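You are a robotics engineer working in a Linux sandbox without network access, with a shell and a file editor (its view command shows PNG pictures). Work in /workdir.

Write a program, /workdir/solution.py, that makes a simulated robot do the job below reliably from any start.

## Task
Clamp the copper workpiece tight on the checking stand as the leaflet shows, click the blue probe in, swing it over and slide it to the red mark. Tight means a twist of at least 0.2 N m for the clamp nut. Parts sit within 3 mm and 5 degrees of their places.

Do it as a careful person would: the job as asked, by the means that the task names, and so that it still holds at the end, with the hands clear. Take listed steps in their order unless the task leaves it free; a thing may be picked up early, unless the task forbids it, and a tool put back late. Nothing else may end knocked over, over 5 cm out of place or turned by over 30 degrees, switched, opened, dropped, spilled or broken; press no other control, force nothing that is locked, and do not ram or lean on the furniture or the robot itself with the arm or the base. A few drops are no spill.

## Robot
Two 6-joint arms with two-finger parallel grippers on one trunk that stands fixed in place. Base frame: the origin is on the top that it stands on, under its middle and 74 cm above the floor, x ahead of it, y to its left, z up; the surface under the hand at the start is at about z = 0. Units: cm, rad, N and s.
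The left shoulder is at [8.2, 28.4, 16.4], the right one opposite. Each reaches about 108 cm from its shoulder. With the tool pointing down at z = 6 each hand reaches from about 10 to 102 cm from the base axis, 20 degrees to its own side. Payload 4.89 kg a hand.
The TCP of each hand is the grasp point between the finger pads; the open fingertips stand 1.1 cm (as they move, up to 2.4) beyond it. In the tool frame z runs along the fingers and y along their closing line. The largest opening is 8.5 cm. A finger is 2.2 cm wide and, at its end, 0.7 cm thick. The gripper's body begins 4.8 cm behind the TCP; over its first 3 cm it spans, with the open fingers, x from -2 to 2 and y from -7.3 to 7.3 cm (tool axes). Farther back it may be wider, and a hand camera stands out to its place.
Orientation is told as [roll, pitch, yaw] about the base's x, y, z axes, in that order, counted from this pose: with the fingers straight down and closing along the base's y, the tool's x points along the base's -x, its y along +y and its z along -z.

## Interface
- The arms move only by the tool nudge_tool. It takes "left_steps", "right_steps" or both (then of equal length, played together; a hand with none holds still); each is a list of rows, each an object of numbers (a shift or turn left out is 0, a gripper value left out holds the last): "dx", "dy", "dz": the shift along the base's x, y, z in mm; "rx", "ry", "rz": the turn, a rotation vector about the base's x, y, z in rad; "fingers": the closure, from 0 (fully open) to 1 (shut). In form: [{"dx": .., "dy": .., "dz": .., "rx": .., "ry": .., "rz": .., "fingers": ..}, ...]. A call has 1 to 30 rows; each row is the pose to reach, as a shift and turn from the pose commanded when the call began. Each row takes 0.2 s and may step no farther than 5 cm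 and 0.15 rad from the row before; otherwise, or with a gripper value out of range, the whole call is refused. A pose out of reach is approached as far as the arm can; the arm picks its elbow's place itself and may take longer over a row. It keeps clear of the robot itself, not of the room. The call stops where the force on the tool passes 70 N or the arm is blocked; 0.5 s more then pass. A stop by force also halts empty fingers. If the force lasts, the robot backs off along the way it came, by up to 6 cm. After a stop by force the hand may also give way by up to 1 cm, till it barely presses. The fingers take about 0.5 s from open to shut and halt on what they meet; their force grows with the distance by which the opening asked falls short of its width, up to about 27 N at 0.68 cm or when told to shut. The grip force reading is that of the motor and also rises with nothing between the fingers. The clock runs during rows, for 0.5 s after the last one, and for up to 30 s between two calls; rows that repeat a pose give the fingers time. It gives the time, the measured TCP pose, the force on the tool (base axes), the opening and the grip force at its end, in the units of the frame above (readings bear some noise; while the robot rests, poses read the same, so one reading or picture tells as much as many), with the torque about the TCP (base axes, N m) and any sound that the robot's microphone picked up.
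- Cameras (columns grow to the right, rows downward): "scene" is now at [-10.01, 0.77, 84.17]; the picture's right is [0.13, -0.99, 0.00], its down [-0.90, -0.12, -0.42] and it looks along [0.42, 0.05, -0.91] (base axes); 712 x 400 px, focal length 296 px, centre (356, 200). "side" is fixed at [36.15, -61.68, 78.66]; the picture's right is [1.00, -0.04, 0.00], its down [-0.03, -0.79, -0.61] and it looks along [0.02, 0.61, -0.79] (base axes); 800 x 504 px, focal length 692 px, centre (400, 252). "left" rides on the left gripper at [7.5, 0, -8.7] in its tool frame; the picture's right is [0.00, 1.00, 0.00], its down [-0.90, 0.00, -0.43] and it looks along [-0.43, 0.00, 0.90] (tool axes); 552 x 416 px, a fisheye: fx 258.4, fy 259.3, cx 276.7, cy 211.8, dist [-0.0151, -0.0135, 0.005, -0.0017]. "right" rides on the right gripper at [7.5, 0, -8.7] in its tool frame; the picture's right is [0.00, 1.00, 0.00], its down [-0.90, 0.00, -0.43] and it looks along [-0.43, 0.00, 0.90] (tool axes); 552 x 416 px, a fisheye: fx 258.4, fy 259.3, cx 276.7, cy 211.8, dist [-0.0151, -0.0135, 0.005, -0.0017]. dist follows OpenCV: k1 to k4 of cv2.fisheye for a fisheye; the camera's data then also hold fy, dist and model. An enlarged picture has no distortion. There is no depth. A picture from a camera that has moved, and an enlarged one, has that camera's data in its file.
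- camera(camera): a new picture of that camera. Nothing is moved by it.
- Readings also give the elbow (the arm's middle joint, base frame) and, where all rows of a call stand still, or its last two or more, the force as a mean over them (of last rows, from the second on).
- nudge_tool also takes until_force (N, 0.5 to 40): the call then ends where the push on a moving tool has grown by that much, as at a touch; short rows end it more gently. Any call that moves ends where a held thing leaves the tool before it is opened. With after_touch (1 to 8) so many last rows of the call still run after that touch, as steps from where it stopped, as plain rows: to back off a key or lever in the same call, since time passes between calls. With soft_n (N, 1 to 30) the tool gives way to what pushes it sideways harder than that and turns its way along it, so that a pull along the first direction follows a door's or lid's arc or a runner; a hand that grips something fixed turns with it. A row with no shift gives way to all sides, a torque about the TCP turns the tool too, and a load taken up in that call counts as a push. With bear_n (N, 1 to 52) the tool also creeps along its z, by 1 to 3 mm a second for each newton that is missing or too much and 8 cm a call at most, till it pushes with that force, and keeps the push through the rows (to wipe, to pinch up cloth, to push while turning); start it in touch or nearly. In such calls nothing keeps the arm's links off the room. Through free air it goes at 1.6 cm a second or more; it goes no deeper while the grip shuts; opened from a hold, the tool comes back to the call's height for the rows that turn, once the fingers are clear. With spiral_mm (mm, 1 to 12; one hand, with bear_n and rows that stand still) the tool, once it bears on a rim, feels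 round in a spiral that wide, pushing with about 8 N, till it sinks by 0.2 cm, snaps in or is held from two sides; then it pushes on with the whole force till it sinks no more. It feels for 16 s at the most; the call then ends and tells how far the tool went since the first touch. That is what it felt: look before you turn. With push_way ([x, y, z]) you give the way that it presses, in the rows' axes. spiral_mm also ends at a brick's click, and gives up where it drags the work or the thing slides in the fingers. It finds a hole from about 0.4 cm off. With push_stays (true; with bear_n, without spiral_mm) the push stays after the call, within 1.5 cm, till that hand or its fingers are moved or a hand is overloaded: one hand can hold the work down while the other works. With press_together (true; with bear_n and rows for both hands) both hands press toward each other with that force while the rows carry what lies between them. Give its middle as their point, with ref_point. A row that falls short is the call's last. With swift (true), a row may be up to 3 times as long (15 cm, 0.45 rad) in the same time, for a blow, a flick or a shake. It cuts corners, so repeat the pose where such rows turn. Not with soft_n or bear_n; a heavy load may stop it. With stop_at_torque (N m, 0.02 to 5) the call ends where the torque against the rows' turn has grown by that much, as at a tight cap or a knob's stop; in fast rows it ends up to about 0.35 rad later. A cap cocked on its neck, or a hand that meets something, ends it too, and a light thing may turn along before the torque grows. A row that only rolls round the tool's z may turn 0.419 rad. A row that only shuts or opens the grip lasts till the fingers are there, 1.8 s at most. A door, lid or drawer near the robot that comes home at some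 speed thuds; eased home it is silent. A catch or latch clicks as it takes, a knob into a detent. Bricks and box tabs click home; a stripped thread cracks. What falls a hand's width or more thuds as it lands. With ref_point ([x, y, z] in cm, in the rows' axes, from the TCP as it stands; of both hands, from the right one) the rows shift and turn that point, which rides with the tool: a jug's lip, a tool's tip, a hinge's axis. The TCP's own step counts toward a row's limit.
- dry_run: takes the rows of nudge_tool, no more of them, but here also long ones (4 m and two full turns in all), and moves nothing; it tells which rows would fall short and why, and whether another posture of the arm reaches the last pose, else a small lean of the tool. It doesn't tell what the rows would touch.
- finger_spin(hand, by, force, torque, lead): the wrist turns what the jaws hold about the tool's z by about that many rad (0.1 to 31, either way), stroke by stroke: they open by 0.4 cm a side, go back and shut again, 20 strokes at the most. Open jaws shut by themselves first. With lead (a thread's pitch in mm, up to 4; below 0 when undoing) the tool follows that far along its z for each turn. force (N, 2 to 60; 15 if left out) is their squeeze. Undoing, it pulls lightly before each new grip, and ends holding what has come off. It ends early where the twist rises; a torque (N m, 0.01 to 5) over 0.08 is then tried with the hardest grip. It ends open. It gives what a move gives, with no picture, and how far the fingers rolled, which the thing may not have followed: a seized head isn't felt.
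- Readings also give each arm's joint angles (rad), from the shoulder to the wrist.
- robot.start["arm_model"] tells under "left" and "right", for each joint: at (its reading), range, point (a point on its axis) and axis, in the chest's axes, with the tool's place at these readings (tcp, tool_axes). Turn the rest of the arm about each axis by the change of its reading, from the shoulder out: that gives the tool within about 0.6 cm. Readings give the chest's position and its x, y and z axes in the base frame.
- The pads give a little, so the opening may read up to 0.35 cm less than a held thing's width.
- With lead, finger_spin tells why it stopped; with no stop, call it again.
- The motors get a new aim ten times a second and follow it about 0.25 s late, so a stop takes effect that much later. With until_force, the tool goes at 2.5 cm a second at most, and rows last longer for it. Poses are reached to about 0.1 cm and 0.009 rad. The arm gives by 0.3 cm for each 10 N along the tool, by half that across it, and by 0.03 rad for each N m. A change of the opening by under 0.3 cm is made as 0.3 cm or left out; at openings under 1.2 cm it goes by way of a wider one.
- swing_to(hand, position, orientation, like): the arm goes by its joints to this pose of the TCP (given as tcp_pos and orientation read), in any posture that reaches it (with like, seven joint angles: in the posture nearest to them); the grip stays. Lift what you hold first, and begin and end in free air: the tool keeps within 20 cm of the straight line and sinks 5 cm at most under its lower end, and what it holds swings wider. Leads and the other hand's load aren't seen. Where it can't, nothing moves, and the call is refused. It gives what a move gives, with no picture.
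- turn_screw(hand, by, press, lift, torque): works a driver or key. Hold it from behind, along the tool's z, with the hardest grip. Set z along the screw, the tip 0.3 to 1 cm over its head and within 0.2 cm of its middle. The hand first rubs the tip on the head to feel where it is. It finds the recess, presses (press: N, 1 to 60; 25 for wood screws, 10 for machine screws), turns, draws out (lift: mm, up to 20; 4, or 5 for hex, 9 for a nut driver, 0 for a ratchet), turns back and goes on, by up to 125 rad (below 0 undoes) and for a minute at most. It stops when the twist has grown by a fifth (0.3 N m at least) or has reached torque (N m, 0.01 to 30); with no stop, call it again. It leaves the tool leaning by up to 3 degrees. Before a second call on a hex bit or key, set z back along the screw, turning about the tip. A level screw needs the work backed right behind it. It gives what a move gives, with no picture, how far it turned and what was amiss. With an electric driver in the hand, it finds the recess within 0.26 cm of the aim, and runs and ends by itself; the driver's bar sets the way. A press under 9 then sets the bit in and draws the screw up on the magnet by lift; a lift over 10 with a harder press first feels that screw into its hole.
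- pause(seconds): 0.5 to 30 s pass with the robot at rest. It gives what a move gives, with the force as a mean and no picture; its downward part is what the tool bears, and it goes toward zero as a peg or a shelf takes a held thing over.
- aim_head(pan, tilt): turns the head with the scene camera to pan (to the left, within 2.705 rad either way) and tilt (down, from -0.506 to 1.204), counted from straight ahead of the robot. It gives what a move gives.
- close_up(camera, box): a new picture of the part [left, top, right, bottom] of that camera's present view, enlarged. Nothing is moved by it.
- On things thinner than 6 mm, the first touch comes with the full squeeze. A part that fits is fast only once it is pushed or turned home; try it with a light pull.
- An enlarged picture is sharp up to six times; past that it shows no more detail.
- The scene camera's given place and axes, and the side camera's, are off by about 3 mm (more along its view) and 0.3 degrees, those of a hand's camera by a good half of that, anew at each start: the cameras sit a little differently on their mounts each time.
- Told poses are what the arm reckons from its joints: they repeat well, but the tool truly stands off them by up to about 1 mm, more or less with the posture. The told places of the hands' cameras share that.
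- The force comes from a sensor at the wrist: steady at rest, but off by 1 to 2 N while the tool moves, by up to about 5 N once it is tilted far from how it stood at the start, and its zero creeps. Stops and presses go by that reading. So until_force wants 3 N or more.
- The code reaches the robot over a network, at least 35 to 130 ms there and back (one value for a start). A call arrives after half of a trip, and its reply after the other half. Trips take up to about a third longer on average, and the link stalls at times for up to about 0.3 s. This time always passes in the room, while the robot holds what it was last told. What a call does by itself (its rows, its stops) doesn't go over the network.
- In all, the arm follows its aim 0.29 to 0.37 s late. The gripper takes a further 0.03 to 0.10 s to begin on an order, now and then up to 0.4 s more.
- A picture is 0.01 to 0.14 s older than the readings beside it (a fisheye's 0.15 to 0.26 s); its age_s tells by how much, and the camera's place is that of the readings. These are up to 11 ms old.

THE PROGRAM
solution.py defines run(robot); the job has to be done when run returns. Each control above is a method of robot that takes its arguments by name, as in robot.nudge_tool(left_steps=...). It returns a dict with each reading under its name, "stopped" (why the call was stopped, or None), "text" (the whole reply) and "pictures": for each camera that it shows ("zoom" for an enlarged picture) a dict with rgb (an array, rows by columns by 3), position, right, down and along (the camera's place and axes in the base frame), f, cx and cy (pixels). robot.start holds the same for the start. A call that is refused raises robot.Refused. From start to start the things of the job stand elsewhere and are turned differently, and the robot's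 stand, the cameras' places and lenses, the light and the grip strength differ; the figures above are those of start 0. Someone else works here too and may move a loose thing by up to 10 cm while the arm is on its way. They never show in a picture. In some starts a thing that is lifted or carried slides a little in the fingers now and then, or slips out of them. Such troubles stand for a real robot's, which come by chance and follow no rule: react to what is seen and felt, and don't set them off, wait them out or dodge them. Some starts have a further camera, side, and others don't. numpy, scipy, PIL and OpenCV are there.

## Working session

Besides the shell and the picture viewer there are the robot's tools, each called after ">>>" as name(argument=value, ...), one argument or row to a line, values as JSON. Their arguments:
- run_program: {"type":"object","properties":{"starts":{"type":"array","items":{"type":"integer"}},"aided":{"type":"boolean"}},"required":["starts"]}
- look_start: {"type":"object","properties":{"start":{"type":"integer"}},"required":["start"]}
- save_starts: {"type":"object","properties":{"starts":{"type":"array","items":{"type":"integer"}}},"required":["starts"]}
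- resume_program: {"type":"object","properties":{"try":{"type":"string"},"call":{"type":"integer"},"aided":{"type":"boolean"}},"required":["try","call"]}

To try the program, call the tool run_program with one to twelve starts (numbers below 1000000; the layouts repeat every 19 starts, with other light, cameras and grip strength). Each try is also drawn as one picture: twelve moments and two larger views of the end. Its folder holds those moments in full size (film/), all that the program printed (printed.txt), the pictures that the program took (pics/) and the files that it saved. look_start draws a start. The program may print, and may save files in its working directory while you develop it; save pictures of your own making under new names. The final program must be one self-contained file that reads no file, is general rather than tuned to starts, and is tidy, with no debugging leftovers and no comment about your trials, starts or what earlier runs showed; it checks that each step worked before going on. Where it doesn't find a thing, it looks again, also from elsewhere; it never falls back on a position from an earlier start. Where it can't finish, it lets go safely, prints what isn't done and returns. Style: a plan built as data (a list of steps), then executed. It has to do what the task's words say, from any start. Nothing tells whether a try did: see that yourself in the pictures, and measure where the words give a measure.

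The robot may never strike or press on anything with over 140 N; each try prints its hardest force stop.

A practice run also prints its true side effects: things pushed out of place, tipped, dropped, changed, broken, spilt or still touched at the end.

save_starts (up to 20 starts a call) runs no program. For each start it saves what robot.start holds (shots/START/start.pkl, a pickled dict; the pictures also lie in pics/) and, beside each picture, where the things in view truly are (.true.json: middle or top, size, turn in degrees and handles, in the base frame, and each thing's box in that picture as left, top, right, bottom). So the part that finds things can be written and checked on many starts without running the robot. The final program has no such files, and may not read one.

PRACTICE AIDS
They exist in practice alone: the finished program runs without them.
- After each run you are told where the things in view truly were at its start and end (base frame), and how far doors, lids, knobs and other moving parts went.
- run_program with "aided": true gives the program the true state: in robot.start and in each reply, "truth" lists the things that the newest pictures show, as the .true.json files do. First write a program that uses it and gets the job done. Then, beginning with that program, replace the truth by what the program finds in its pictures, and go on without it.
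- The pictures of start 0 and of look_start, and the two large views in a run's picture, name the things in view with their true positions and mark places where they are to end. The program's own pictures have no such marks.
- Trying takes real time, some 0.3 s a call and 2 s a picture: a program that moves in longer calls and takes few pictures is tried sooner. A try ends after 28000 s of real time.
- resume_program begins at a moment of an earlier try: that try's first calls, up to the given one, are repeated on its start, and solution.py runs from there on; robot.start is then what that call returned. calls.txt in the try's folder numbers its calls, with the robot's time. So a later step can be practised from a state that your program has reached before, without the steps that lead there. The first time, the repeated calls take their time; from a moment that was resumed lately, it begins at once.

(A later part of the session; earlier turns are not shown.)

```bash
cd /workdir; cat src/25_room.py src/30_things.py
```

```text
# --------------------------------------------------------------- clearance
# Obstacles are solids; a hand is a set of balls, each [x, y, z, radius].

OPEN = 8.52


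@dataclass(eq=False)
class Solid:
    """A box in its pose's axes, widened all round by a radius."""
    pose: np.ndarray
    half: tuple
    radius: float = 0.0

    def distance(self, points):
        past = abs((points - self.pose[:3]) @ axes_of(self.pose)) - self.half
        flat = (np.linalg.norm(np.maximum(past[..., :2], 0), axis=-1)
                + np.minimum(past[..., :2].max(-1), 0) - self.radius)
        upright = past[..., 2]
        return (np.hypot(np.maximum(flat, 0), np.maximum(upright, 0))
                + np.minimum(np.maximum(flat, upright), 0))

    def top(self):
        return self.corners()[:, 2].max()

    def is_under(self, points):
        """Whether each point is over this (level) solid."""
        return self.distance(points * [1, 1, 0] + self.pose[2] * UP) < 0

    def corners(self):
        angle = (np.arange(24) + 0.5) * np.pi / 6
        out = np.stack([np.cos(angle), np.sin(angle), np.arange(24) - 11.5], 1)
        return point_on(self.pose, np.sign(out) * self.half + self.radius * out * [1, 1, 0])


def block(frame, xs, ys, zs, radius=0.0):
    spans = np.array([xs, ys, zs], float)
    return Solid(moved(frame, spans.mean(1)), np.ptp(spans, axis=1) / 2, radius)


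def post(frame, centre, radius, low, high):
    return block(frame, centre[:1] * 2, centre[1:] * 2, (low, high), radius)


def gaps(balls, solids):
    """For each set of balls, its least distance from each of the solids."""
    return np.stack([(solid.distance(balls[..., :3]) - balls[..., 3]).min(-1)
                     for solid in solids], -1)


def sight_lines(eyes, point):
    """For each of the eyes, points (as balls) along its way to a point."""
    centres = point + np.arange(1.5, 16, 0.7)[:, None] * unit(eyes - point)[:, None]
    return np.pad(centres, ((0, 0), (0, 0), (0, 1)))


def finger_reach(width):
    """How far the fingertips stand beyond the TCP at this opening."""
    return np.interp(width, (0, 1.24, 2.56, 4.24, 5.9, OPEN), (2.41, 2.44, 2.38, 2.23, 1.91, 1.1))


def gripper_balls(width):
    """The gripper and its camera in the hand's axes, z toward the wrist."""
    tip, inner = -finger_reach(width), width / 2
    finger = [(x, inner + 0.38, tip + z, 0.42) for x in (-0.72, 0, 0.72) for z in (0.42, 1.2, 2)]
    finger += [(x, inner + 0.7, tip + 3, 0.7) for x in (-0.5, 0.5)]
    finger += [(x, inner + 0.7, tip + 4.7, 0.9) for x in (-1.1, 1.1)]
    finger += [(0, inner + 1.7, tip + 4.8, 1.4), (0, inner / 2 + 3, 5.2, 1.7),
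               (0, 5.1, 7.5, 1.8), (0, 1.6, 5.4, 2.0), (0, 2, 8, 2.6)]
    body = [(0, 0, 11, 4.3), (0, 0, 15, 4.2), (0, 0, 19, 4.5), (-4.5, 0, 13, 2), (-7.6, 0, 9.8, 2.8)]
    return np.vstack([finger, np.multiply(finger, [1, -1, 1, 1]), body])


# -------------------------------------------------------------- the things
# Shapes in cm, each in its own axes. Loose parts have their middle at zero.

SIDE, BEVEL = (1, 0), (1, 1)
LEANS = (0, -0.2, 0.2, -0.35, 0.35, -0.55, 0.55, 0.8)


@dataclass(eq=False)
class Part:
    name: str
    outline: Outline
    colour: str
    half: tuple     # half its length, width and height
    rests: tuple    # (height of its middle, pitch) in which it can rest
    tips: float     # the fingertips' level on it, from its middle
    match: float    # the least score of its outline that is believed
    grain: float = 0.08
    two_ended: bool = False
    perch: float = 0.0  # the height of its middle on its wooden block, if it has one
    play: float = 0.8   # how far from the fingers' middle it may be held

    def has_heading(self, pose):
        return not self.outline.turned or pose[4] > 0.5

    def turns_alike(self):
        """The turns about the vertical that leave the upright part as it is."""
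        return around(4.0, 0.2) if self.outline.turned else around(2 * np.pi, 2 * np.pi)

    def grips(self, pose, floor):
        """The poses of a hand that grip the part, if that rests so on this floor."""
        if pose[4]:
            middle, level = point_on(pose, (0, 0, self.tips + 0.25)), pose[2] - 0.8
            ways = [(0, (1.0, 0.8)), (np.pi, (-0.55,))]
            ways += [(np.pi - turn, leans) for turn, leans in ways if self.two_ended]
        else:
            middle, level = pose[:3], pose[2] + self.tips
            leans = LEANS if self.half[2] < 3 else (0,)
            ways = [(0, leans)] + [(np.pi, leans)] * (not self.outline.turned)
        yaws = pose[3] + around(2 * np.pi, 2 * np.pi) if self.has_heading(pose) else around(4.0, 0.2)
        grips = np.vstack([with_yaws(middle[None], yaws + turn, lean)
                           for turn, leans in ways for lean in leans])
        corner = 1.1 * (np.cos(grips[:, 4]) + abs(np.sin(grips[:, 4])))
        grips[:, 2] = max(level, floor + 0.1) + corner
        return backed(grips, finger_reach(2 * self.half[1]) - 1.1)

    def solids(self, pose):
        length, width, height = self.half
        if self.outline.turned:
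            return [post(pose, (0, 0), width, -height, height)]
        return [block(pose, (-length, length), (-width, width), (-height, 0.4)),
                post(pose, BOSS, 1.4, 0, height)]


BOSS = (2.2, 0)
PIN = Part("pin", Outline(
    ring(0.38, 1.5, facing=BEVEL), ring(0.5, 1.33, facing=BEVEL), flanks(0.5, -1.3, 1.3),
    ring(0.5, -1.35, facing=SIDE, count=24), turned=True),
    "steel", (0.5, 0.5, 1.5), ((1.5, 0), (0.5, QUARTER)), tips=0.35, match=0.38, two_ended=True)
WORKPIECE = Part("workpiece", Outline(
    rectangle(-5.68, 5.68, -2.19, 2.19, 0.4), ring(0.63, 0.4, (4.8, 0)),
    ring(0.63, 0.4, (-4.8, 0)), ring(0.56, 0.4, (-1.6, 0)),
    ring(1.39, 0.8, BOSS), ring(0.5, 0.8, BOSS)),
    "copper", (5.7, 2.2, 0.8), ((0.8, 0),), tips=-0.5, match=0.42, grain=0.16)
WASHER = Part("washer", Outline(
    ring(1.28, 0.15, count=32), ring(0.46, 0.15), ring(1.3, -0.15, facing=SIDE), turned=True),
    "steel", (1.3, 1.3, 0.2), ((0.2, 0),), tips=-0.22, match=0.6, perch=2.1)
NUT = Part("nut", Outline(
    ring(1.29, 0.75, count=24), ring(0.46, 0.75), flanks(1.29, -0.3, 0.7, 3),
    ring(1.29, -0.31, facing=SIDE, count=24), turned=True),
    "black", (1.3, 1.3, 0.75), ((0.75, 0), (1.3, QUARTER)), tips=-0.45, match=0.45, play=0.15)
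PROBE = Part("probe", Outline(
    ring(0.63, 5.6), ring(1.15, 5.0, facing=BEVEL, count=24), flanks(1.15, -0.8, 4.5),
    ring(1.15, -0.9, facing=SIDE, count=24), turned=True),
    "blue", (1.15, 1.15, 6.0), ((1.15, QUARTER),), tips=2.9, match=0.55, perch=6.6)

# The stand's zero is on the table, under the middle of its blue plate.
PLATE_TOP = 2.0
HOLES = ((-8.25, -5.3), (-8.25, 4.3))
STUD = (-8.25, 1.1)
THREAD_LEAD = 1.25  # mm
PIVOT = (1.77, -4.92)
BOLTS = ((-3.48, -7.51), (-3.48, 7.23), (3.58, 7.23))
STAND = Outline(
    rectangle(-11.7, -4.77, -8.5, 8.46, PLATE_TOP, 0.8, 10),
    rectangle(-4.77, 4.75, -8.5, 8.46, PLATE_TOP, 0.8, 10)[10:],
    *(ring(0.54, 1.92, hole) for hole in HOLES),
    *(ring(0.57, 2.22, bolt, count=12) for bolt in BOLTS),
    ring(1.1, 9.7, PIVOT), ring(0.34, 4.3, STUD, count=12))


def stand_solids(pose):
    return [block(pose, (-11.2, 4.25), (-8, 8), (0, PLATE_TOP), 0.5),
            post(pose, PIVOT, 2.0, 0, 9.7), post(pose, STUD, 0.45, 0, 4.3),
            *(post(pose, bolt, 0.6, 0, 2.25) for bolt in BOLTS)]


# The swing arm's zero is under the pivot; swung home it has the stand's yaw.
# The slide's zero is the arm's, shifted outward by its travel.
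KNOB = (-13.5, 0)
KNOB_TOP = 11.2
SOCKET = (-7.2, 2.2)
SOCKET_TOP = 8.8
SCALE_TOP = 8.0
SWING_ARM = Outline(
    ring(1.1, 9.7), ring(0.7, KNOB_TOP, KNOB), line((-5.2, -2.44, SCALE_TOP), (-14, -2.44, SCALE_TOP)),
    *(line((-2, y, 8.45), (-12.5, y, 8.45), count=12) for y in (-0.79, 0.79)))
SLIDE = Outline(ring(0.63, SOCKET_TOP, SOCKET), ring(1.19, SOCKET_TOP, SOCKET, count=24),
                rectangle(-8.45, -5.95, -1.1, 1.1, SOCKET_TOP, 0.2, 4)[:12])


def swing_solids(arm, slide):
    return [block(arm, (-14.3, 0), (-2.5, 0.8), (7, 8.45)), post(arm, KNOB, 0.7, 8, KNOB_TOP),
            block(slide, (-8.45, -5.95), (-1.2, 1.2), (6.8, SOCKET_TOP)),
            post(slide, SOCKET, 1.2, 6.8, SOCKET_TOP)]


# The leaflet's zero is the middle of its foot; it leans back from there.
LEAFLET_LEAN = 0.495
LEAFLET = Outline(
    line((0, -21, 0), (0, 21, 0), count=40),
    *(line((0, y, 0), (8.6, y, 15.9), count=16) for y in (-21, 21)))


def leaflet_solid(pose):
    return block(pose_of(pose[:3], pose[3], LEAFLET_LEAN), (-0.2, 12), (-21, 21), (-1, 30.5), 0.4)
```

```bash
cd /workdir; cat src/40_search.py src/45_bench.py
```

```text
# ------------------------------------------------------------------ search

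AREA = np.array([[3.0, -38.0], [68.0, 44.0]])   # the table's part that is searched
OVERVIEW = AREA + [[-1, -7], [12, 7]]


def level_grid(area, z, step):
    xs, ys = (np.arange(low, high, step) for low, high in area.T)
    return np.stack(np.broadcast_arrays(xs[:, None], ys[None], z), -1)


def area_round(point, reach):
    return point[:2] + np.array([[-reach], [reach]])


def seeds(view, colour, area, z, step, radius):
    """Places at the level z around which the picture mostly has that colour."""
    places = level_grid(area, z, step)
    share = view.sample(view.colour(colour), view.project(places))
    share = cv2.blur(share, (max(1, int(2 * radius / step)),) * 2)
    return places[share > 0.6]


def among_edges(view, places, reach, grain):
    """Those of the places around which the picture has many edges."""
    scale = view.pixels_per_cm(places.mean(0))
    density = cv2.blur(np.linalg.norm(view.edges(grain * scale), axis=2), (int(2 * reach * scale) | 1,) * 2)
    return places[view.sample(density, view.project(places)) > 0.31]


def best_apart(poses, scores, apart, count):
    """The best (score, pose) pairs, none nearer to a better one than that."""
    found = []
    while len(poses) and len(found) < count:
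        best = scores.argmax()
        found.append((scores[best], poses[best]))
        keep = np.linalg.norm(poses[:, :2] - poses[best, :2], axis=1) > apart
        poses, scores = poses[keep], scores[keep]
    return found


def best_of(found):
    return max(found, key=lambda pair: pair[0], default=(0.0, None))


def polished(view, outline, pose, spread, grain):
    """The pose fitted ever more finely, with its score."""
    pose = fit(lambda p: [(view, outline, p)], pose, spread, (grain, 0.7 * grain, 0.5 * grain))
    return view.score(outline, pose, 0.5 * grain)[0], pose


def find_fixture(view, outline, places, yaws, grain):
    """The best (score, pose) of a big thing standing on the table."""
    poses = with_yaws(places.reshape(-1, 3) * [1, 1, 0], yaws)
    rough = best_apart(poses, view.score(outline, poses, grain), 1.0, 5) if len(poses) else []
    return best_of(polished(view, outline, pose, [1, 1, 0, 0.1, 0], grain) for _, pose in rough)


def find_part(view, part, floor, z, pitch, area, solids):
    """Likely (score, pose) pairs of a part over a floor, with its middle at the level z.

    Places at which the picture shows one of the solids are passed over.
    """
    outline, grain, step = part.outline, part.grain, 3 * part.grain
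    places = seeds(view, part.colour, area, z, step, 0.8 * part.half[1])
    places = places[floor.is_under(places)]
    if len(places) and part.colour in ("steel", "black"):
        places = among_edges(view, places, 1.3 * part.half[1], grain)
    ends = places[:, None] + np.outer((-0.7, 1.0), UP) * part.half[1 if pitch else 2]
    uncovered = view.uncovered(solids)
    places = places[view.sample(uncovered, view.project(ends)).any(1)]
    if not len(places):
        return []
    rim = int(0.7 * view.pixels_per_cm(places.mean(0))) | 1
    trust = 0.6 + 0.4 * cv2.erode(uncovered, np.ones((rim, rim)))
    turn = 1.3 * step / max(part.half) * part.has_heading(pose_of(places[0], 0, pitch))
    poses = with_yaws(places, around(np.pi, turn) if turn else [0.0], pitch)
    found = []
    for _, pose in best_apart(poses, view.score(outline, poses, 1.8 * grain, trust), 0.8, 20):
        near = grid(pose, x=around(step, grain), y=around(step, grain), yaw=[*{-turn / 2, 0, turn / 2}])
        found += best_apart(near, view.score(outline, near, grain, trust), 0, 1)
    fitted = [fit(lambda p: [(view, outline, p)], pose, [0.1, 0.1, 0, turn / 3, 0], (grain, grain))
              for _, pose in sorted(found, key=lambda pair: -pair[0])[:5]]
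    return [(view.score(outline, pose, grain, trust)[0] - 0.1 * pitch, pose) for pose in fitted]


def find_wood(view):
    """The level rectangles, as (pose, half sizes), that wooden blocks stand on."""
    step, wood = 0.2, view.colour("wood")
    seen = [view.sample(wood, view.project(level_grid(AREA, z, step))) > 0.5 for z in (0, 1)]
    blobs = cv2.findContours((seen[0] & seen[1]).astype(np.uint8), cv2.RETR_EXTERNAL,
                             cv2.CHAIN_APPROX_SIMPLE)[0]
    boxes = [cv2.minAreaRect(blob[..., ::-1].copy()) for blob in blobs]
    return [(pose_of((*(AREA[0] + step * np.array(middle)), 0), np.radians(angle)),
             step * (np.array(size) + 1) / 2)
            for middle, size, angle in boxes if min(size) * step > 2.2]


# --------------------------------------------------------------- the bench

ORIGIN = pose_of((0, 0, 0))
TABLE = block(ORIGIN, (-30, 150), (-150, 150), (-5, 0))
MAST = [post(ORIGIN, (0, 0), 5.6, 0, 7), block(ORIGIN, (-13, 7.5), (-2.9, 2.9), (7, 9.6)),
        block(ORIGIN, (-13, 1.5), (-2.5, 2.5), (7, 30))]


class Bench:
    """What is known of the things on the table."""

    def __init__(self):
        self.stand = self.leaflet = None
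        self.swing = self.travel = 0.0
        self.wood, self.holder = [], []
        self.fitted = []    # (part, pose) of what has been put in place
        self.loose = {}     # for each part still needed, its likely (score, pose) pairs
        self.wanted = [WORKPIECE, PROBE, NUT, WASHER, PIN, PIN]
        self.last_seen = None
        self.doubted = []   # (part, pose) where a closer look showed nothing

    def arm_frame(self, swing=None):
        pivot = moved(self.stand, (*PIVOT, 0))
        return pose_of(pivot[:3], pivot[3] + (self.swing if swing is None else swing))

    def slide_frame(self):
        return moved(self.arm_frame(), (-self.travel, 0, 0))

    def fixtures(self):
        return [*MAST, *stand_solids(self.stand), leaflet_solid(self.leaflet),
                *swing_solids(self.arm_frame(), self.slide_frame())]

    def bounds(self):
        """The table, its ends that are not searched, and the wall behind the leaflet."""
        return [TABLE, *(block(ORIGIN, (20, 150), ys, (0, 10)) for ys in ((-150, -41), (50, 150))),
                block(ORIGIN, (self.leaflet[0] + 19, 150), (-150, 150), (0, 150))]

    def parts(self, but_kind=None):
        """The (part, pose) of everything fitted, and of the likeliest loose parts."""
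        return self.fitted + [(part, pose) for part, found in self.loose.items() if part is not but_kind
                              for _, pose in found[:self.wanted.count(part)]]

    def solids(self, but=None):
        """Everything that a hand has to keep clear of, but the part at that pose."""
        kept = [solid for part, pose in self.parts() for solid in part.solids(pose)
                if but is None or np.linalg.norm(pose[:3] - but[:3]) > 0.95]
        return self.bounds() + self.fixtures() + self.wood + self.holder + kept

    def find_fixtures(self, view):
        plate = seeds(view, "slate", AREA, PLATE_TOP, 0.6, 3.5)
        score, stand = find_fixture(view, STAND, plate, around(np.pi, 0.07), 0.35)
        if score < 0.5:
            raise Trouble("the checking stand is not to be seen")
        behind = level_grid(stand[:2] + np.array([[-2, -25], [26, 25]]), 0, 0.7)
        score, leaflet = find_fixture(view, LEAFLET, behind, around(0.35, 0.035), 0.5)
        if score < 0.6:
            raise Trouble("the leaflet is not to be seen")
        self.stand, self.leaflet = pose_of(stand[:3], wrapped(stand[3])), leaflet
        self.last_seen = stand[:3]

    def find_swing_arm(self, view):
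        """Read the arm's angle and the slide's travel; tells how well they match."""
        angles, travels = np.arange(-0.1, 1.6, 0.01), np.arange(-0.3, 4.6, 0.1)
        frames = np.array([self.arm_frame(angle) for angle in angles])
        frame = frames[view.score(SWING_ARM, frames, 0.15).argmax()]
        slides = np.array([moved(frame, (-travel, 0, 0)) for travel in travels])
        travel = travels[view.score(SLIDE, slides, 0.1).argmax()]

        def sightings(values):
            return [(view, SWING_ARM, values[:5]), (view, SLIDE, moved(values[:5], (-values[5], 0, 0)))]

        values = fit(sightings, [*frame, travel], [0.1, 0.1, 0, 0.03, 0, 0.2], (0.15, 0.08, 0.05))
        return view.score(SWING_ARM, values[:5], 0.08)[0], values[:5], values[5]

    def rank(self, part, found):
        """Keep the believable ones of these places of a part, the best first."""
        def doubt(pose):
            return 0.3 * sum(other is part and np.linalg.norm(pose[:2] - where[:2]) < 1.0
                             for other, where in self.doubted)

        scores = np.array([score - doubt(pose) for score, pose in found])
        ranked = best_apart(np.array([pose for _, pose in found]), scores, 1.5, 5)
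        self.loose[part] = [(score, pose) for score, pose in ranked if score > part.match]

    def floors(self):
        """The level tops on which something may come to lie."""
        slabs = [part.solids(pose)[0] for part, pose in self.parts() if part is WORKPIECE]
        return [TABLE, stand_solids(self.stand)[0], *self.wood, *slabs]

    def floor_under(self, pose):
        return max(floor.top() for floor in self.floors()
                   if floor is TABLE or floor.is_under(pose[:3]) and floor.top() < pose[2])

    def stances(self, part, floors):
        """The ways (floor, height of its middle, pitch) in which a part may rest, likeliest first."""
        perches = [(wood, part.perch, 0) for wood in self.wood if part.perch]
        return [perches] + [[(floor, floor.top() + z, pitch) for floor in floors] for z, pitch in part.rests]

    def search(self, part, views, stances, area=AREA):
        """Likely (score, pose) pairs of a part that rests in one of these ways."""
        solids = self.fixtures() + self.wood
        solids += [solid for other, pose in self.parts(part) for solid in other.solids(pose)]
        return [pair for view in views for floor, z, pitch in stances
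                for pair in find_part(view, part, floor, z, pitch, area,
                                      [solid for solid in solids if solid.top() > floor.top() + 0.1])]

    def search_all(self, part, view, area):
        """Likely (score, pose) pairs of a part, however it rests."""
        return self.search(part, [view], sum(self.stances(part, self.floors()), []), area)

    def find_loose(self, overview, tiles):
        """Look for everything that is not in place yet."""
        self.loose = {}
        self.wood = [Solid(pose, (*half, 1.6)) for pose, half in find_wood(overview)]
        for part in dict.fromkeys(self.wanted):
            found = []
            for stances in self.stances(part, [TABLE]):
                found += self.search(part, [overview] if part is WORKPIECE else tiles, stances)
                self.rank(part, found)
                if len(self.loose[part]) >= self.wanted.count(part):
                    break
        for part, pose in self.parts():
            if part is PROBE and not pose[4] and part in self.wanted:
                self.holder = [post(at_height(pose, 0), (0, 0), 3.2, 0, 4.6)]
            for wood in self.wood:
                if part is WASHER and wood.is_under(pose[:3]):
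                    wood.half = (*wood.half[:2], 1.1)

    def replace(self, part, old, new):
        """Note that a loose part is no longer at one pose, or is now at another."""
        kept = [(score, pose) for score, pose in self.loose.get(part, [])
                if old is None or np.linalg.norm(pose[:2] - old[:2]) > 1.5]
        self.loose[part] = kept if new is None else [(1.0, new)] + kept

    def note_fitted(self, part, pose):
        self.fitted.append((part, pose))
        self.wanted.remove(part)

    def set_swing(self, swing, travel):
        """Note the arm's angle and the slide's travel; a fitted probe rides along."""
        self.swing, self.travel = swing, travel
        for part, pose in self.fitted:
            if part is PROBE:
                pose[:2] = point_on(self.slide_frame(), (*SOCKET, 0))[:2]

    def doubt(self, part, pose):
        self.doubted.append((part, pose))
        self.replace(part, pose, None)
```

```bash
cd /workdir; cat src/50_hand.py src/60_worker.py
```

```text
# ---------------------------------------------------------------- the hands

class Trouble(Exception):
    """Something that the job needs could not be done."""


@dataclass
class Hold:
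    """A part between the fingers, with its pose in the hand's axes.

    The flat pads leave that pose no yaw but none or half a turn.
    """
    part: Part
    local: np.ndarray

    @classmethod
    def between(cls, hand_pose, part, pose):
        flip = np.pi * (part.has_heading(pose) and np.cos(pose[3] - hand_pose[3]) < 0)
        offset = (pose[:3] - hand_pose[:3]) @ axes_of(hand_pose) * [1, 0, 1]
        return cls(part, pose_of(offset, flip, pose[4] - np.cos(flip) * hand_pose[4]))

    def is_straight(self):
        """Whether the part stands along the fingers, near their middle."""
        return abs(self.local[4]) < 0.05 and abs(self.local[0]) < self.part.play

    def hand_poses(self, seat):
        """The poses of the hand that hold the part upright in that seat."""
        flip, lean = self.local[3:]
        yaws = seat[3] - flip + self.part.turns_alike()
        poses = with_yaws(seat[None, :3], yaws, -np.cos(flip) * lean)
        return moved(poses, -self.local[:3])

    def hand_pose(self, seat, yaw):
        """That one of them which is turned most nearly to this yaw."""
        poses = self.hand_poses(seat)
        return poses[abs(poses[:, 3] - yaw).argmin()]

    def balls(self):
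        spans = [np.linspace(-half, half, int(half) + 2) for half in self.part.half]
        points = np.stack(np.meshgrid(*spans), -1).reshape(-1, 3)
        return np.pad(point_on(self.local, points), ((0, 0), (0, 1)))


def carried(hand_pose, local):
    """The pose of a held part in the base frame, or of each in an array of them."""
    angles = local[..., 3:] + hand_pose[3:] * np.cos(local[..., 3:4] * [0, 1])
    return np.concatenate([point_on(hand_pose, local[..., :3]), angles], -1)


class Hand:
    """One arm with its gripper and camera."""

    CAMERA = np.array([-7.5, 0, 8.7])
    CAMERA_AXES = np.array([[0, 1, 0], [0.903, 0, 0.43], [0.43, 0, -0.903]])
    GIVE = np.array([0.015, 0.015, 0.03])   # cm for each newton

    def __init__(self, robot, name):
        self.robot, self.name = robot, name
        self.side = 1 if name == "left" else -1
        self.lens = robot.start["pictures"][name]
        self.base = np.add(robot.start["arm_model"][name]["point"][0], robot.start["chest position"])
        self.mount = np.zeros(6)
        self.stand = None   # the stand's pose as this hand sees it
        self.hold = None
        self.read(robot.start)

    def read(self, reply):
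        def reading(key):
            return np.array(reply[f"{self.name}_{key}"])

        self.stopped, self.text = reply["stopped"], reply["text"]
        self.force, self.width = reading("contact_force"), float(reading("grip_width"))
        self.axes = Rotation.from_euler("xyz", reading("orientation")).as_matrix()
        joints = reading("joint angles")
        wound = self.side * (joints[6] - joints[0])
        yaw = wound + wrapped(np.arctan2(-self.axes[0, 1], self.axes[1, 1]) - wound)
        self.pose = pose_of(reading("tcp_pos"), yaw, np.arctan2(-self.axes[2, 0], self.axes[2, 2]))

    def heading(self, poses):
        """The direction in which the arm points when the hand is at these poses."""
        out = poses[:, :3] + 24.2 * axes_of(poses)[..., 2] - self.base
        aside = np.arcsin(np.minimum(13.4 / np.hypot(out[:, 0], out[:, 1]), 1))
        return np.arctan2(out[:, 1], out[:, 0]) + self.side * aside

    def balls(self, poses, width, loaded=False):
        """The gripper, the three wrist joints and maybe the load at each pose."""
        local = gripper_balls(width)
        if loaded and self.hold:
            local = np.vstack([local, self.hold.balls()])
        axes, heading = axes_of(poses), self.heading(poses)
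        across = np.stack([-np.sin(heading), np.cos(heading), 0 * heading], 1)
        third = poses[:, :3] + 24.2 * axes[..., 2]
        second = third - 10 * unit(np.cross(across, axes[..., 2]))
        wrist = np.stack([third, second, second + self.side * 12.7 * across], 1)
        centres = np.hstack([poses[:, None, :3] + local[:, :3] @ axes.transpose(0, 2, 1), wrist])
        radii = np.broadcast_to([*local[:, 3], 6.5, 6.5, 6.5], centres.shape[:2])
        return np.dstack([centres, radii])

    def rows_to(self, poses):
        turns = Rotation.from_matrix(axes_of(poses) @ self.axes.T).as_rotvec()
        return [dict(zip(("dx", "dy", "dz", "rx", "ry", "rz"), row.tolist()))
                for row in np.hstack([10 * (poses[:, :3] - self.pose[:3]), turns])]

    def nudge(self, rows, **options):
        self.read(self.robot.nudge_tool(**{self.name + "_steps": rows}, **options))

    def can_follow(self, path):
        rows = self.rows_to(subdivided([self.pose, *path], 40, 1.2))
        return "every row is in reach" in self.robot.dry_run(**{self.name + "_steps": rows})["text"]

    def follow(self, path, step=None, **options):
        """Move through these poses; tells whether the hand got to the end."""
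        step = step or (2.5 if self.hold else 4.0)
        return self.play(subdivided([self.pose, *path], step, 0.032 * max(step, 2)), **options)

    def play(self, poses, **options):
        for first in range(0, len(poses), 20):
            leg = poses[first:first + 20]
            self.nudge(self.rows_to(leg), **options)
            miss = abs(self.pose - leg[-1])
            if self.stopped or miss[:3].max() > 0.6 or miss[3:].max() > 0.05:
                return False
        return True

    def settle(self, pose):
        """Go to a pose nearby, in free air, and get there exactly."""
        for _ in range(4):
            miss = abs(self.pose - pose)
            if miss[:3].max() < 0.025 and miss[3:].max() < 0.003:
                break
            self.follow([pose], 1.5)

    def feel(self, pose, force=4.0, step=0.3):
        """Move gently toward a pose, stopping at a touch; tells how far it fell short."""
        self.follow([pose], step, until_force=force)
        return np.linalg.norm(self.pose[:3] - pose[:3])

    def press(self, force, **options):
        self.nudge([{}] * 8, bear_n=force, push_way=[0, 0, -1], **options)

    def ease(self, free_force):
        """Give way to whatever pushes harder than it did in free air."""
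        for _ in range(3):
            push = self.force - free_force
            if np.linalg.norm(push) < 2.5:
                break
            self.follow([shifted(self.pose, push * self.GIVE)])

    def open_to(self, width):
        self.nudge([{"fingers": float(np.clip(1 - width / OPEN, 0, 1))}])

    def shut(self):
        self.open_to(0)
        self.wait()

    def spin(self, angle, torque):
        """Screw on what is between the fingers; tells the twist that stopped it, if any."""
        self.read(self.robot.finger_spin(hand=self.name, by=angle, torque=torque, lead=THREAD_LEAD))
        log("spin text", [l for l in self.text.split("\n") if not l.startswith(("left", "right", "chest", "clock", "head"))])  #DEV
        slipped = re.search(r"at about ([\d.]+) N m", self.text)
        return float(slipped[1]) if slipped else torque * ("rose to the torque" in self.text)

    def check_grip(self):
        part = self.hold.part
        if abs(self.width - 2 * part.half[1]) > 0.45:
            raise Trouble(f"the {part.name} is not between the fingers as it should be")

    def wait(self):
        self.read(self.robot.pause(seconds=0.5))

    def look(self, point, radius):
        """An enlarged picture of what lies within that radius of a point."""
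        self.wait()
        lens = self.lens
        ray = self.CAMERA_AXES @ ((point - self.pose[:3]) @ self.axes - self.CAMERA)
        angle = np.arctan2(np.hypot(*ray[:2]), ray[2])
        bent = angle * np.polyval([*lens["dist"][::-1], 1], angle ** 2)
        middle = np.array([lens["cx"], lens["cy"]]) + lens["f"] * bent * unit(ray[:2])
        reach = lens["f"] * np.arctan(radius / np.linalg.norm(ray))
        return enlarged(self.robot, self.name, lens, middle - reach, middle + reach, self.mount)


def enlarged(robot, camera, picture, low, high, mount):
    """A new view of the part of a camera's picture between two corners."""
    size = np.array(np.shape(picture["rgb"])[1::-1])
    box = np.concatenate([np.clip(low, 0, size - 20), np.clip(high, 20, size)]).astype(int)
    return View(robot.close_up(camera=camera, box=box.tolist())["pictures"]["zoom"], mount)


def head_views(robot, mount, areas):
    """An enlarged picture of each of these areas of the table, from the head."""
    robot.aim_head(pan=0.0, tilt=1.1)
    robot.pause(seconds=0.5)
    whole = View(robot.camera(camera="scene")["pictures"]["scene"])
    corners = [whole.project(np.array([(x, y, 1) for x in area[:, 0] for y in area[:, 1]])) for area in areas]
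    return [enlarged(robot, "scene", whole.picture, box.min(0), box.max(0), mount) for box in corners]


# ------------------------------------------- getting about, looking, handling

LOOKOUT = (48, 26, 44)      # the left hand's place while the head looks at the table
ASIDE = (45, 50, 38)        # its place while the right hand works
HUB = (28, 0, 0)            # over this point either hand can turn freely
STANDOFF = 7.0


class Worker:
    """The two hands at the bench, and their skills."""

    def __init__(self, robot):
        self.robot = robot
        self.hands = [Hand(robot, "left"), Hand(robot, "right")]
        self.bench = Bench()
        self.head_mount = np.zeros(6)
        self.surveyed = False   # whether the bench's loose parts are up to date

    # -- getting about

    def routes(self, hand, goal):
        """Paths to the goal, as low as they can be: straight, then by the hub."""
        solids = self.bench.solids()

        def room(*path):
            return gaps(hand.balls(subdivided(path, 1.5, 0.1), hand.width, True), solids).min()

        def leg(start, end, lowest):
            for z in np.arange(lowest, max(lowest + 1, 45), 1.5):
                ends = [at_height(start, z), at_height(end, z)]
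                if room(*ends) > 1.4:
                    return ends
            return ends

        start = hand.pose
        hub_in, hub_out = (pose_of(HUB, *pose[3:]) for pose in (start, goal))
        yield [*leg(start, goal, max(start[2], goal[2])), goal]
        for lowest in (goal[2], 28):
            yield [*leg(start, hub_in, start[2]), *leg(hub_in, hub_out, max(lowest, goal[2])),
                   *leg(hub_out, goal, goal[2]), goal]

    def travel(self, hand, goal, *then):
        """Go to the goal, if it and the poses after it can be reached; tells whether."""
        for path in self.routes(hand, goal):
            if hand.can_follow([*path, *then]):
                if not hand.follow(path):
                    raise Trouble(f"the {hand.name} hand was stopped on its way: {hand.stopped}")
                return True
        return False

    def park(self, hand, place):
        goal = pose_of(np.multiply(place, (1, hand.side, 1)))
        if np.linalg.norm(hand.pose - goal) > 1 and not self.travel(hand, goal):
            raise Trouble(f"the {hand.name} arm cannot get out of the way")

    def hands_for(self, point):
        """The nearer hand, then the other one, each with the bench to itself."""
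        for hand, idle in (self.hands, self.hands[::-1])[::1 if point[1] > -3 else -1]:
            self.park(idle, ASIDE)
            yield hand

    def approach(self, hand, targets, starts, costs, width, solids):
        """Go to the start of the best way in to a target that is clear and in reach.

        Returns that target's index, or None.
        """
        stages = [shifted(targets, share * (starts - targets)[:, :3] + 0.25 * UP)
                  for share in (0, 0.15, 0.3, 0.5, 0.75, 1)]
        room = np.min([gaps(hand.balls(stage, width), solids) for stage in stages], 0)
        twist = abs(targets[:, 3] - hand.heading(targets))
        costs = (costs + (np.maximum(1.5 - room, 0) ** 2).sum(1) + 0.1 * twist ** 2
                 + 0.2 * np.minimum(abs(targets[:, 3] - hand.pose[3]), 0.5))
        for index in np.argsort(costs):
            if room[index].min() < 0.2 or twist[index] > 2.9:
                continue
            start, target = starts[index], targets[index]
            turning = [at_height(hand.pose, max(hand.pose[2], 20)), pose_of(HUB + 20 * UP, *start[3:])]
            near = np.linalg.norm(hand.pose - start) < 1.0
            if near and hand.can_follow([start, target]):
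                hand.settle(start)
                return index
            if hand.can_follow([*turning, at_height(start, max(start[2], 14)), target]) or not start[4]:
                if self.travel(hand, start, target):
                    log("approach", hand.name, target, "room", room[index].min(), "cost", costs[index])  #DEV
                    return index
        return None

    def withdraw(self, hand, distance=STANDOFF):
        if not hand.follow([backed(hand.pose, distance)], 2.0):
            raise Trouble(f"the {hand.name} hand was stopped drawing back: {hand.stopped}")

    # -- looking

    def head_views(self, *areas):
        """With the arms out of sight, an enlarged picture of each area from the head."""
        for hand in sorted(self.hands, key=lambda hand: hand.pose[2]):
            self.park(hand, LOOKOUT)
        return head_views(self.robot, self.head_mount, areas)

    def survey(self):
        xs, ys = np.linspace(*AREA[:, 0], 4), np.linspace(*AREA[:, 1], 3)
        tiles = [np.array([[xs[i] - 2, ys[j] - 2], [xs[i + 1] + 3, ys[j + 1] + 2]])
                 for i in range(3) for j in range(2)]
        overview, *views = self.head_views(OVERVIEW, *tiles)
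        self.bench.find_loose(overview, views)
        self.surveyed = True
        log("survey", *(f"{p.name} {[(round(float(s), 2), q.round(1).tolist()) for s, q in f]}" for p, f in self.bench.loose.items()))  #DEV

    def look_down_on(self, point, radius, height):
        """A hand camera's view from above a point, or None if no hand gets there."""
        poses = np.vstack([with_yaws((point + height * UP)[None], around(2.4, 0.4), lean)
                           for lean in (0, 0.3)])
        poses = shifted(poses, -0.7 * (axes_of(poses) @ Hand.CAMERA) * [1, 1, 0])
        for hand in self.hands_for(point):
            costs = 3 * poses[:, 4]
            if self.approach(hand, poses, poses, costs, hand.width, self.bench.solids()) is not None:
                return hand.look(point, radius)
        return None

    def sweep(self, part):
        """Look for a part with the hand cameras, spot by spot outward from the stand."""
        spots = self.bench.stand[:3] + grid(ORIGIN, x=around(40, 16) - 2, y=around(48, 16))[:, :3]
        spots = spots[((spots[:, :2] > AREA[0] + 3) & (spots[:, :2] < AREA[1] - 3)).all(1)]
        for spot in spots[np.argsort(np.linalg.norm(spots - self.bench.last_seen, axis=1))]:
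            if leaflet_solid(self.bench.leaflet).distance(spot) < -0.5:
                continue
            view = self.look_down_on(spot, 14, 22)
            if view:
                self.bench.rank(part, self.bench.search_all(part, view, area_round(spot, 13)))
                log("sweep", spot, self.bench.loose[part])  #DEV
                if self.bench.loose[part]:
                    return

    def locate(self, part):
        """The likeliest pose of a loose part, looked for again if need be."""
        if not (self.surveyed and self.bench.loose.get(part)):
            if not self.surveyed:
                self.survey()
            if not self.bench.loose[part]:
                self.sweep(part)
        if not self.bench.loose[part]:
            raise Trouble(f"the {part.name} is nowhere to be seen")
        return self.bench.loose[part][0][1]

    def examine(self, hand, part, pose):
        """A part's exact pose from close by, or None if it is not about there."""
        view = hand.look(pose[:3], max(part.half) + 3)
        score, seen = best_of(self.bench.search_all(part, view, area_round(pose, 3)))
        if seen is not None:
            spread = [0.2, 0.2, 0, 0.05 * part.has_heading(seen), 0]
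            score, seen = polished(view, part.outline, seen, spread, 0.08)
        log("examine", part.name, score, seen, None if seen is None else seen - pose)  #DEV
        note("examine", view, part=part.name, hand=hand.pose, pose=seen)  #DEV
        return seen if score > part.match else None

    # -- handling

    def reach_over(self, hands, part, pose):
        """Bring a hand in line with its grip on a part; returns the hand and that grip."""
        grips = part.grips(pose, self.bench.floor_under(pose))
        starts = backed(grips, STANDOFF)
        solids = self.bench.solids(but=pose)
        eyes = starts[:, :3] + axes_of(starts) @ Hand.CAMERA
        hidden = gaps(sight_lines(eyes, pose[:3]), solids).min(1) < 0.5
        costs = 2.0 * hidden + (0 if pose[4] else 8 * (grips[:, 4] != 0) + 6 * abs(grips[:, 4]))
        for hand in hands:
            for play in (0.7, 0.35):
                width = 2 * (part.half[1] + play)
                if abs(hand.width - width) > 0.3:
                    hand.open_to(width)
                index = self.approach(hand, grips, starts, costs, width, solids)
                if index is not None:
                    return hand, grips[index]
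        self.bench.doubt(part, pose)
        raise Trouble(f"no hand can get at the {part.name}")

    def pick_up(self, part):
        """Find a part, grip it and lift it; returns the hand."""
        pose = self.locate(part)
        hands = self.hands_for(pose)
        for _ in range(4):
            hand, grip = self.reach_over(hands, part, pose)
            hands, seen = [hand], self.examine(hand, part, pose)
            if seen is None:
                self.bench.doubt(part, pose)
                self.surveyed = False
                raise Trouble(f"the {part.name} is not where it was seen")
            self.bench.replace(part, pose, seen)
            shift, before, pose = seen[:3] - pose[:3], pose, seen
            turn = wrapped(seen[3] - before[3], np.pi) * part.has_heading(seen)
            if np.linalg.norm(shift) < 0.3 and abs(turn) < 0.1:
                break
        else:
            raise Trouble(f"the {part.name} does not keep its place")
        grip = shifted(grip, shift) + [0, 0, 0, turn, 0]
        hand.settle(backed(grip, STANDOFF))
        self.surveyed, surveyed = False, self.surveyed
        if hand.feel(grip) > 0.3:
            raise Trouble(f"the fingers met something on their way to the {part.name}")
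        hand.shut()
        log("gripped", hand.pose, hand.pose - grip, hand.width, hand.force)  #DEV
        hand.hold = Hold.between(hand.pose, part, pose)
        hand.check_grip()
        self.bench.replace(part, pose, None)
        lifted = shifted(hand.pose, UP)
        hand.follow([lifted, backed(lifted, 5 if part is PROBE else 2.5)], 1.0)
        self.measure_hold(hand)
        self.surveyed = surveyed
        return hand

    def measure_hold(self, hand):
        """See how the part sits in the fingers now."""
        hand.check_grip()
        part, local = hand.hold.part, hand.hold.local
        view = hand.look(carried(hand.pose, local)[:3], max(part.half) + 1.5)

        def fitted(start, spread):
            values = fit(lambda v: [(view, part.outline, carried(hand.pose, v))], start, spread,
                         (0.08, 0.05, 0.03))
            return view.score(part.outline, carried(hand.pose, values), 0.03)[0], values

        reach = 0.2 * max(part.half) + 0.8
        trials = grid(local, x=around(reach, 0.12), z=around(reach, 0.12), pitch=around(0.4, 0.08))
        rough = trials[view.score(part.outline, carried(hand.pose, trials), 0.08).argmax()]
        firm = fitted(local, [0.1, 0.03, 0.02, 0, 0.005])
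        slid = fitted(rough, [0.3, 0.03, 0.3, 0, 0.1])
        log("hold", part.name, local, "firm", firm[0], firm[1] - local, "slid", slid[0], slid[1] - local, hand.width)  #DEV
        note("hold", view, part=part.name, hand=hand.pose, local=local, width=hand.width)  #DEV
        hand.hold.local = (slid if slid[0] > firm[0] + 0.3 else firm)[1]

    def carry_over(self, hand, seat, height, solids):
        """Carry the held part to this height over its seat; returns the hand's yaw."""
        targets = hand.hold.hand_poses(seat)
        width = hand.width + 1.2
        index = self.approach(hand, targets, shifted(targets, height * UP), 0, width, solids)
        if index is None:
            return None
        return targets[index, 3]

    def let_go(self, hand):
        """Open the fingers a little and draw the hand back."""
        hand.open_to(min(hand.width + 1.2, OPEN))
        hand.hold = None
        self.withdraw(hand)

    def set_down(self, hand):
        """Stand the held part on a free spot of the table."""
        part, solids = hand.hold.part, self.bench.solids()
        spots = level_grid(np.array([[16, -20], [44, 22]]), part.half[2], 2.0).reshape(-1, 3)
        room = np.min([solid.distance(spots) for solid in solids[1:]], 0)
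        costs = (0.03 * np.linalg.norm(spots - hand.pose[:3], axis=1)
                 + 0.1 * np.maximum(abs(spots[:, 1]) - 10, 0) - np.minimum(room, part.half[0] + 6))
        for _, spot in best_apart(spots, -costs, 5, 4):
            seat = pose_of(spot, self.bench.stand[3] + QUARTER * np.sign(np.sin(hand.pose[3] + hand.hold.local[3]) + 1e-6))
            yaw = self.carry_over(hand, shifted(seat, 0.8 * UP), 2.0, solids)
            if yaw is not None:
                self.measure_hold(hand)
                free_force = hand.force
                hand.feel(shifted(hand.hold.hand_pose(seat, yaw), -0.5 * UP), 3.0, 0.15)
                hand.ease(free_force + 0 * UP)
                pose = carried(hand.pose, hand.hold.local)
                log("set down", pose, hand.force)  #DEV
                self.let_go(hand)
                self.bench.replace(part, None, pose_of((*pose[:2], part.half[2]), pose[3]))
                return
        raise Trouble(f"there is no free spot for the {part.name}")
```

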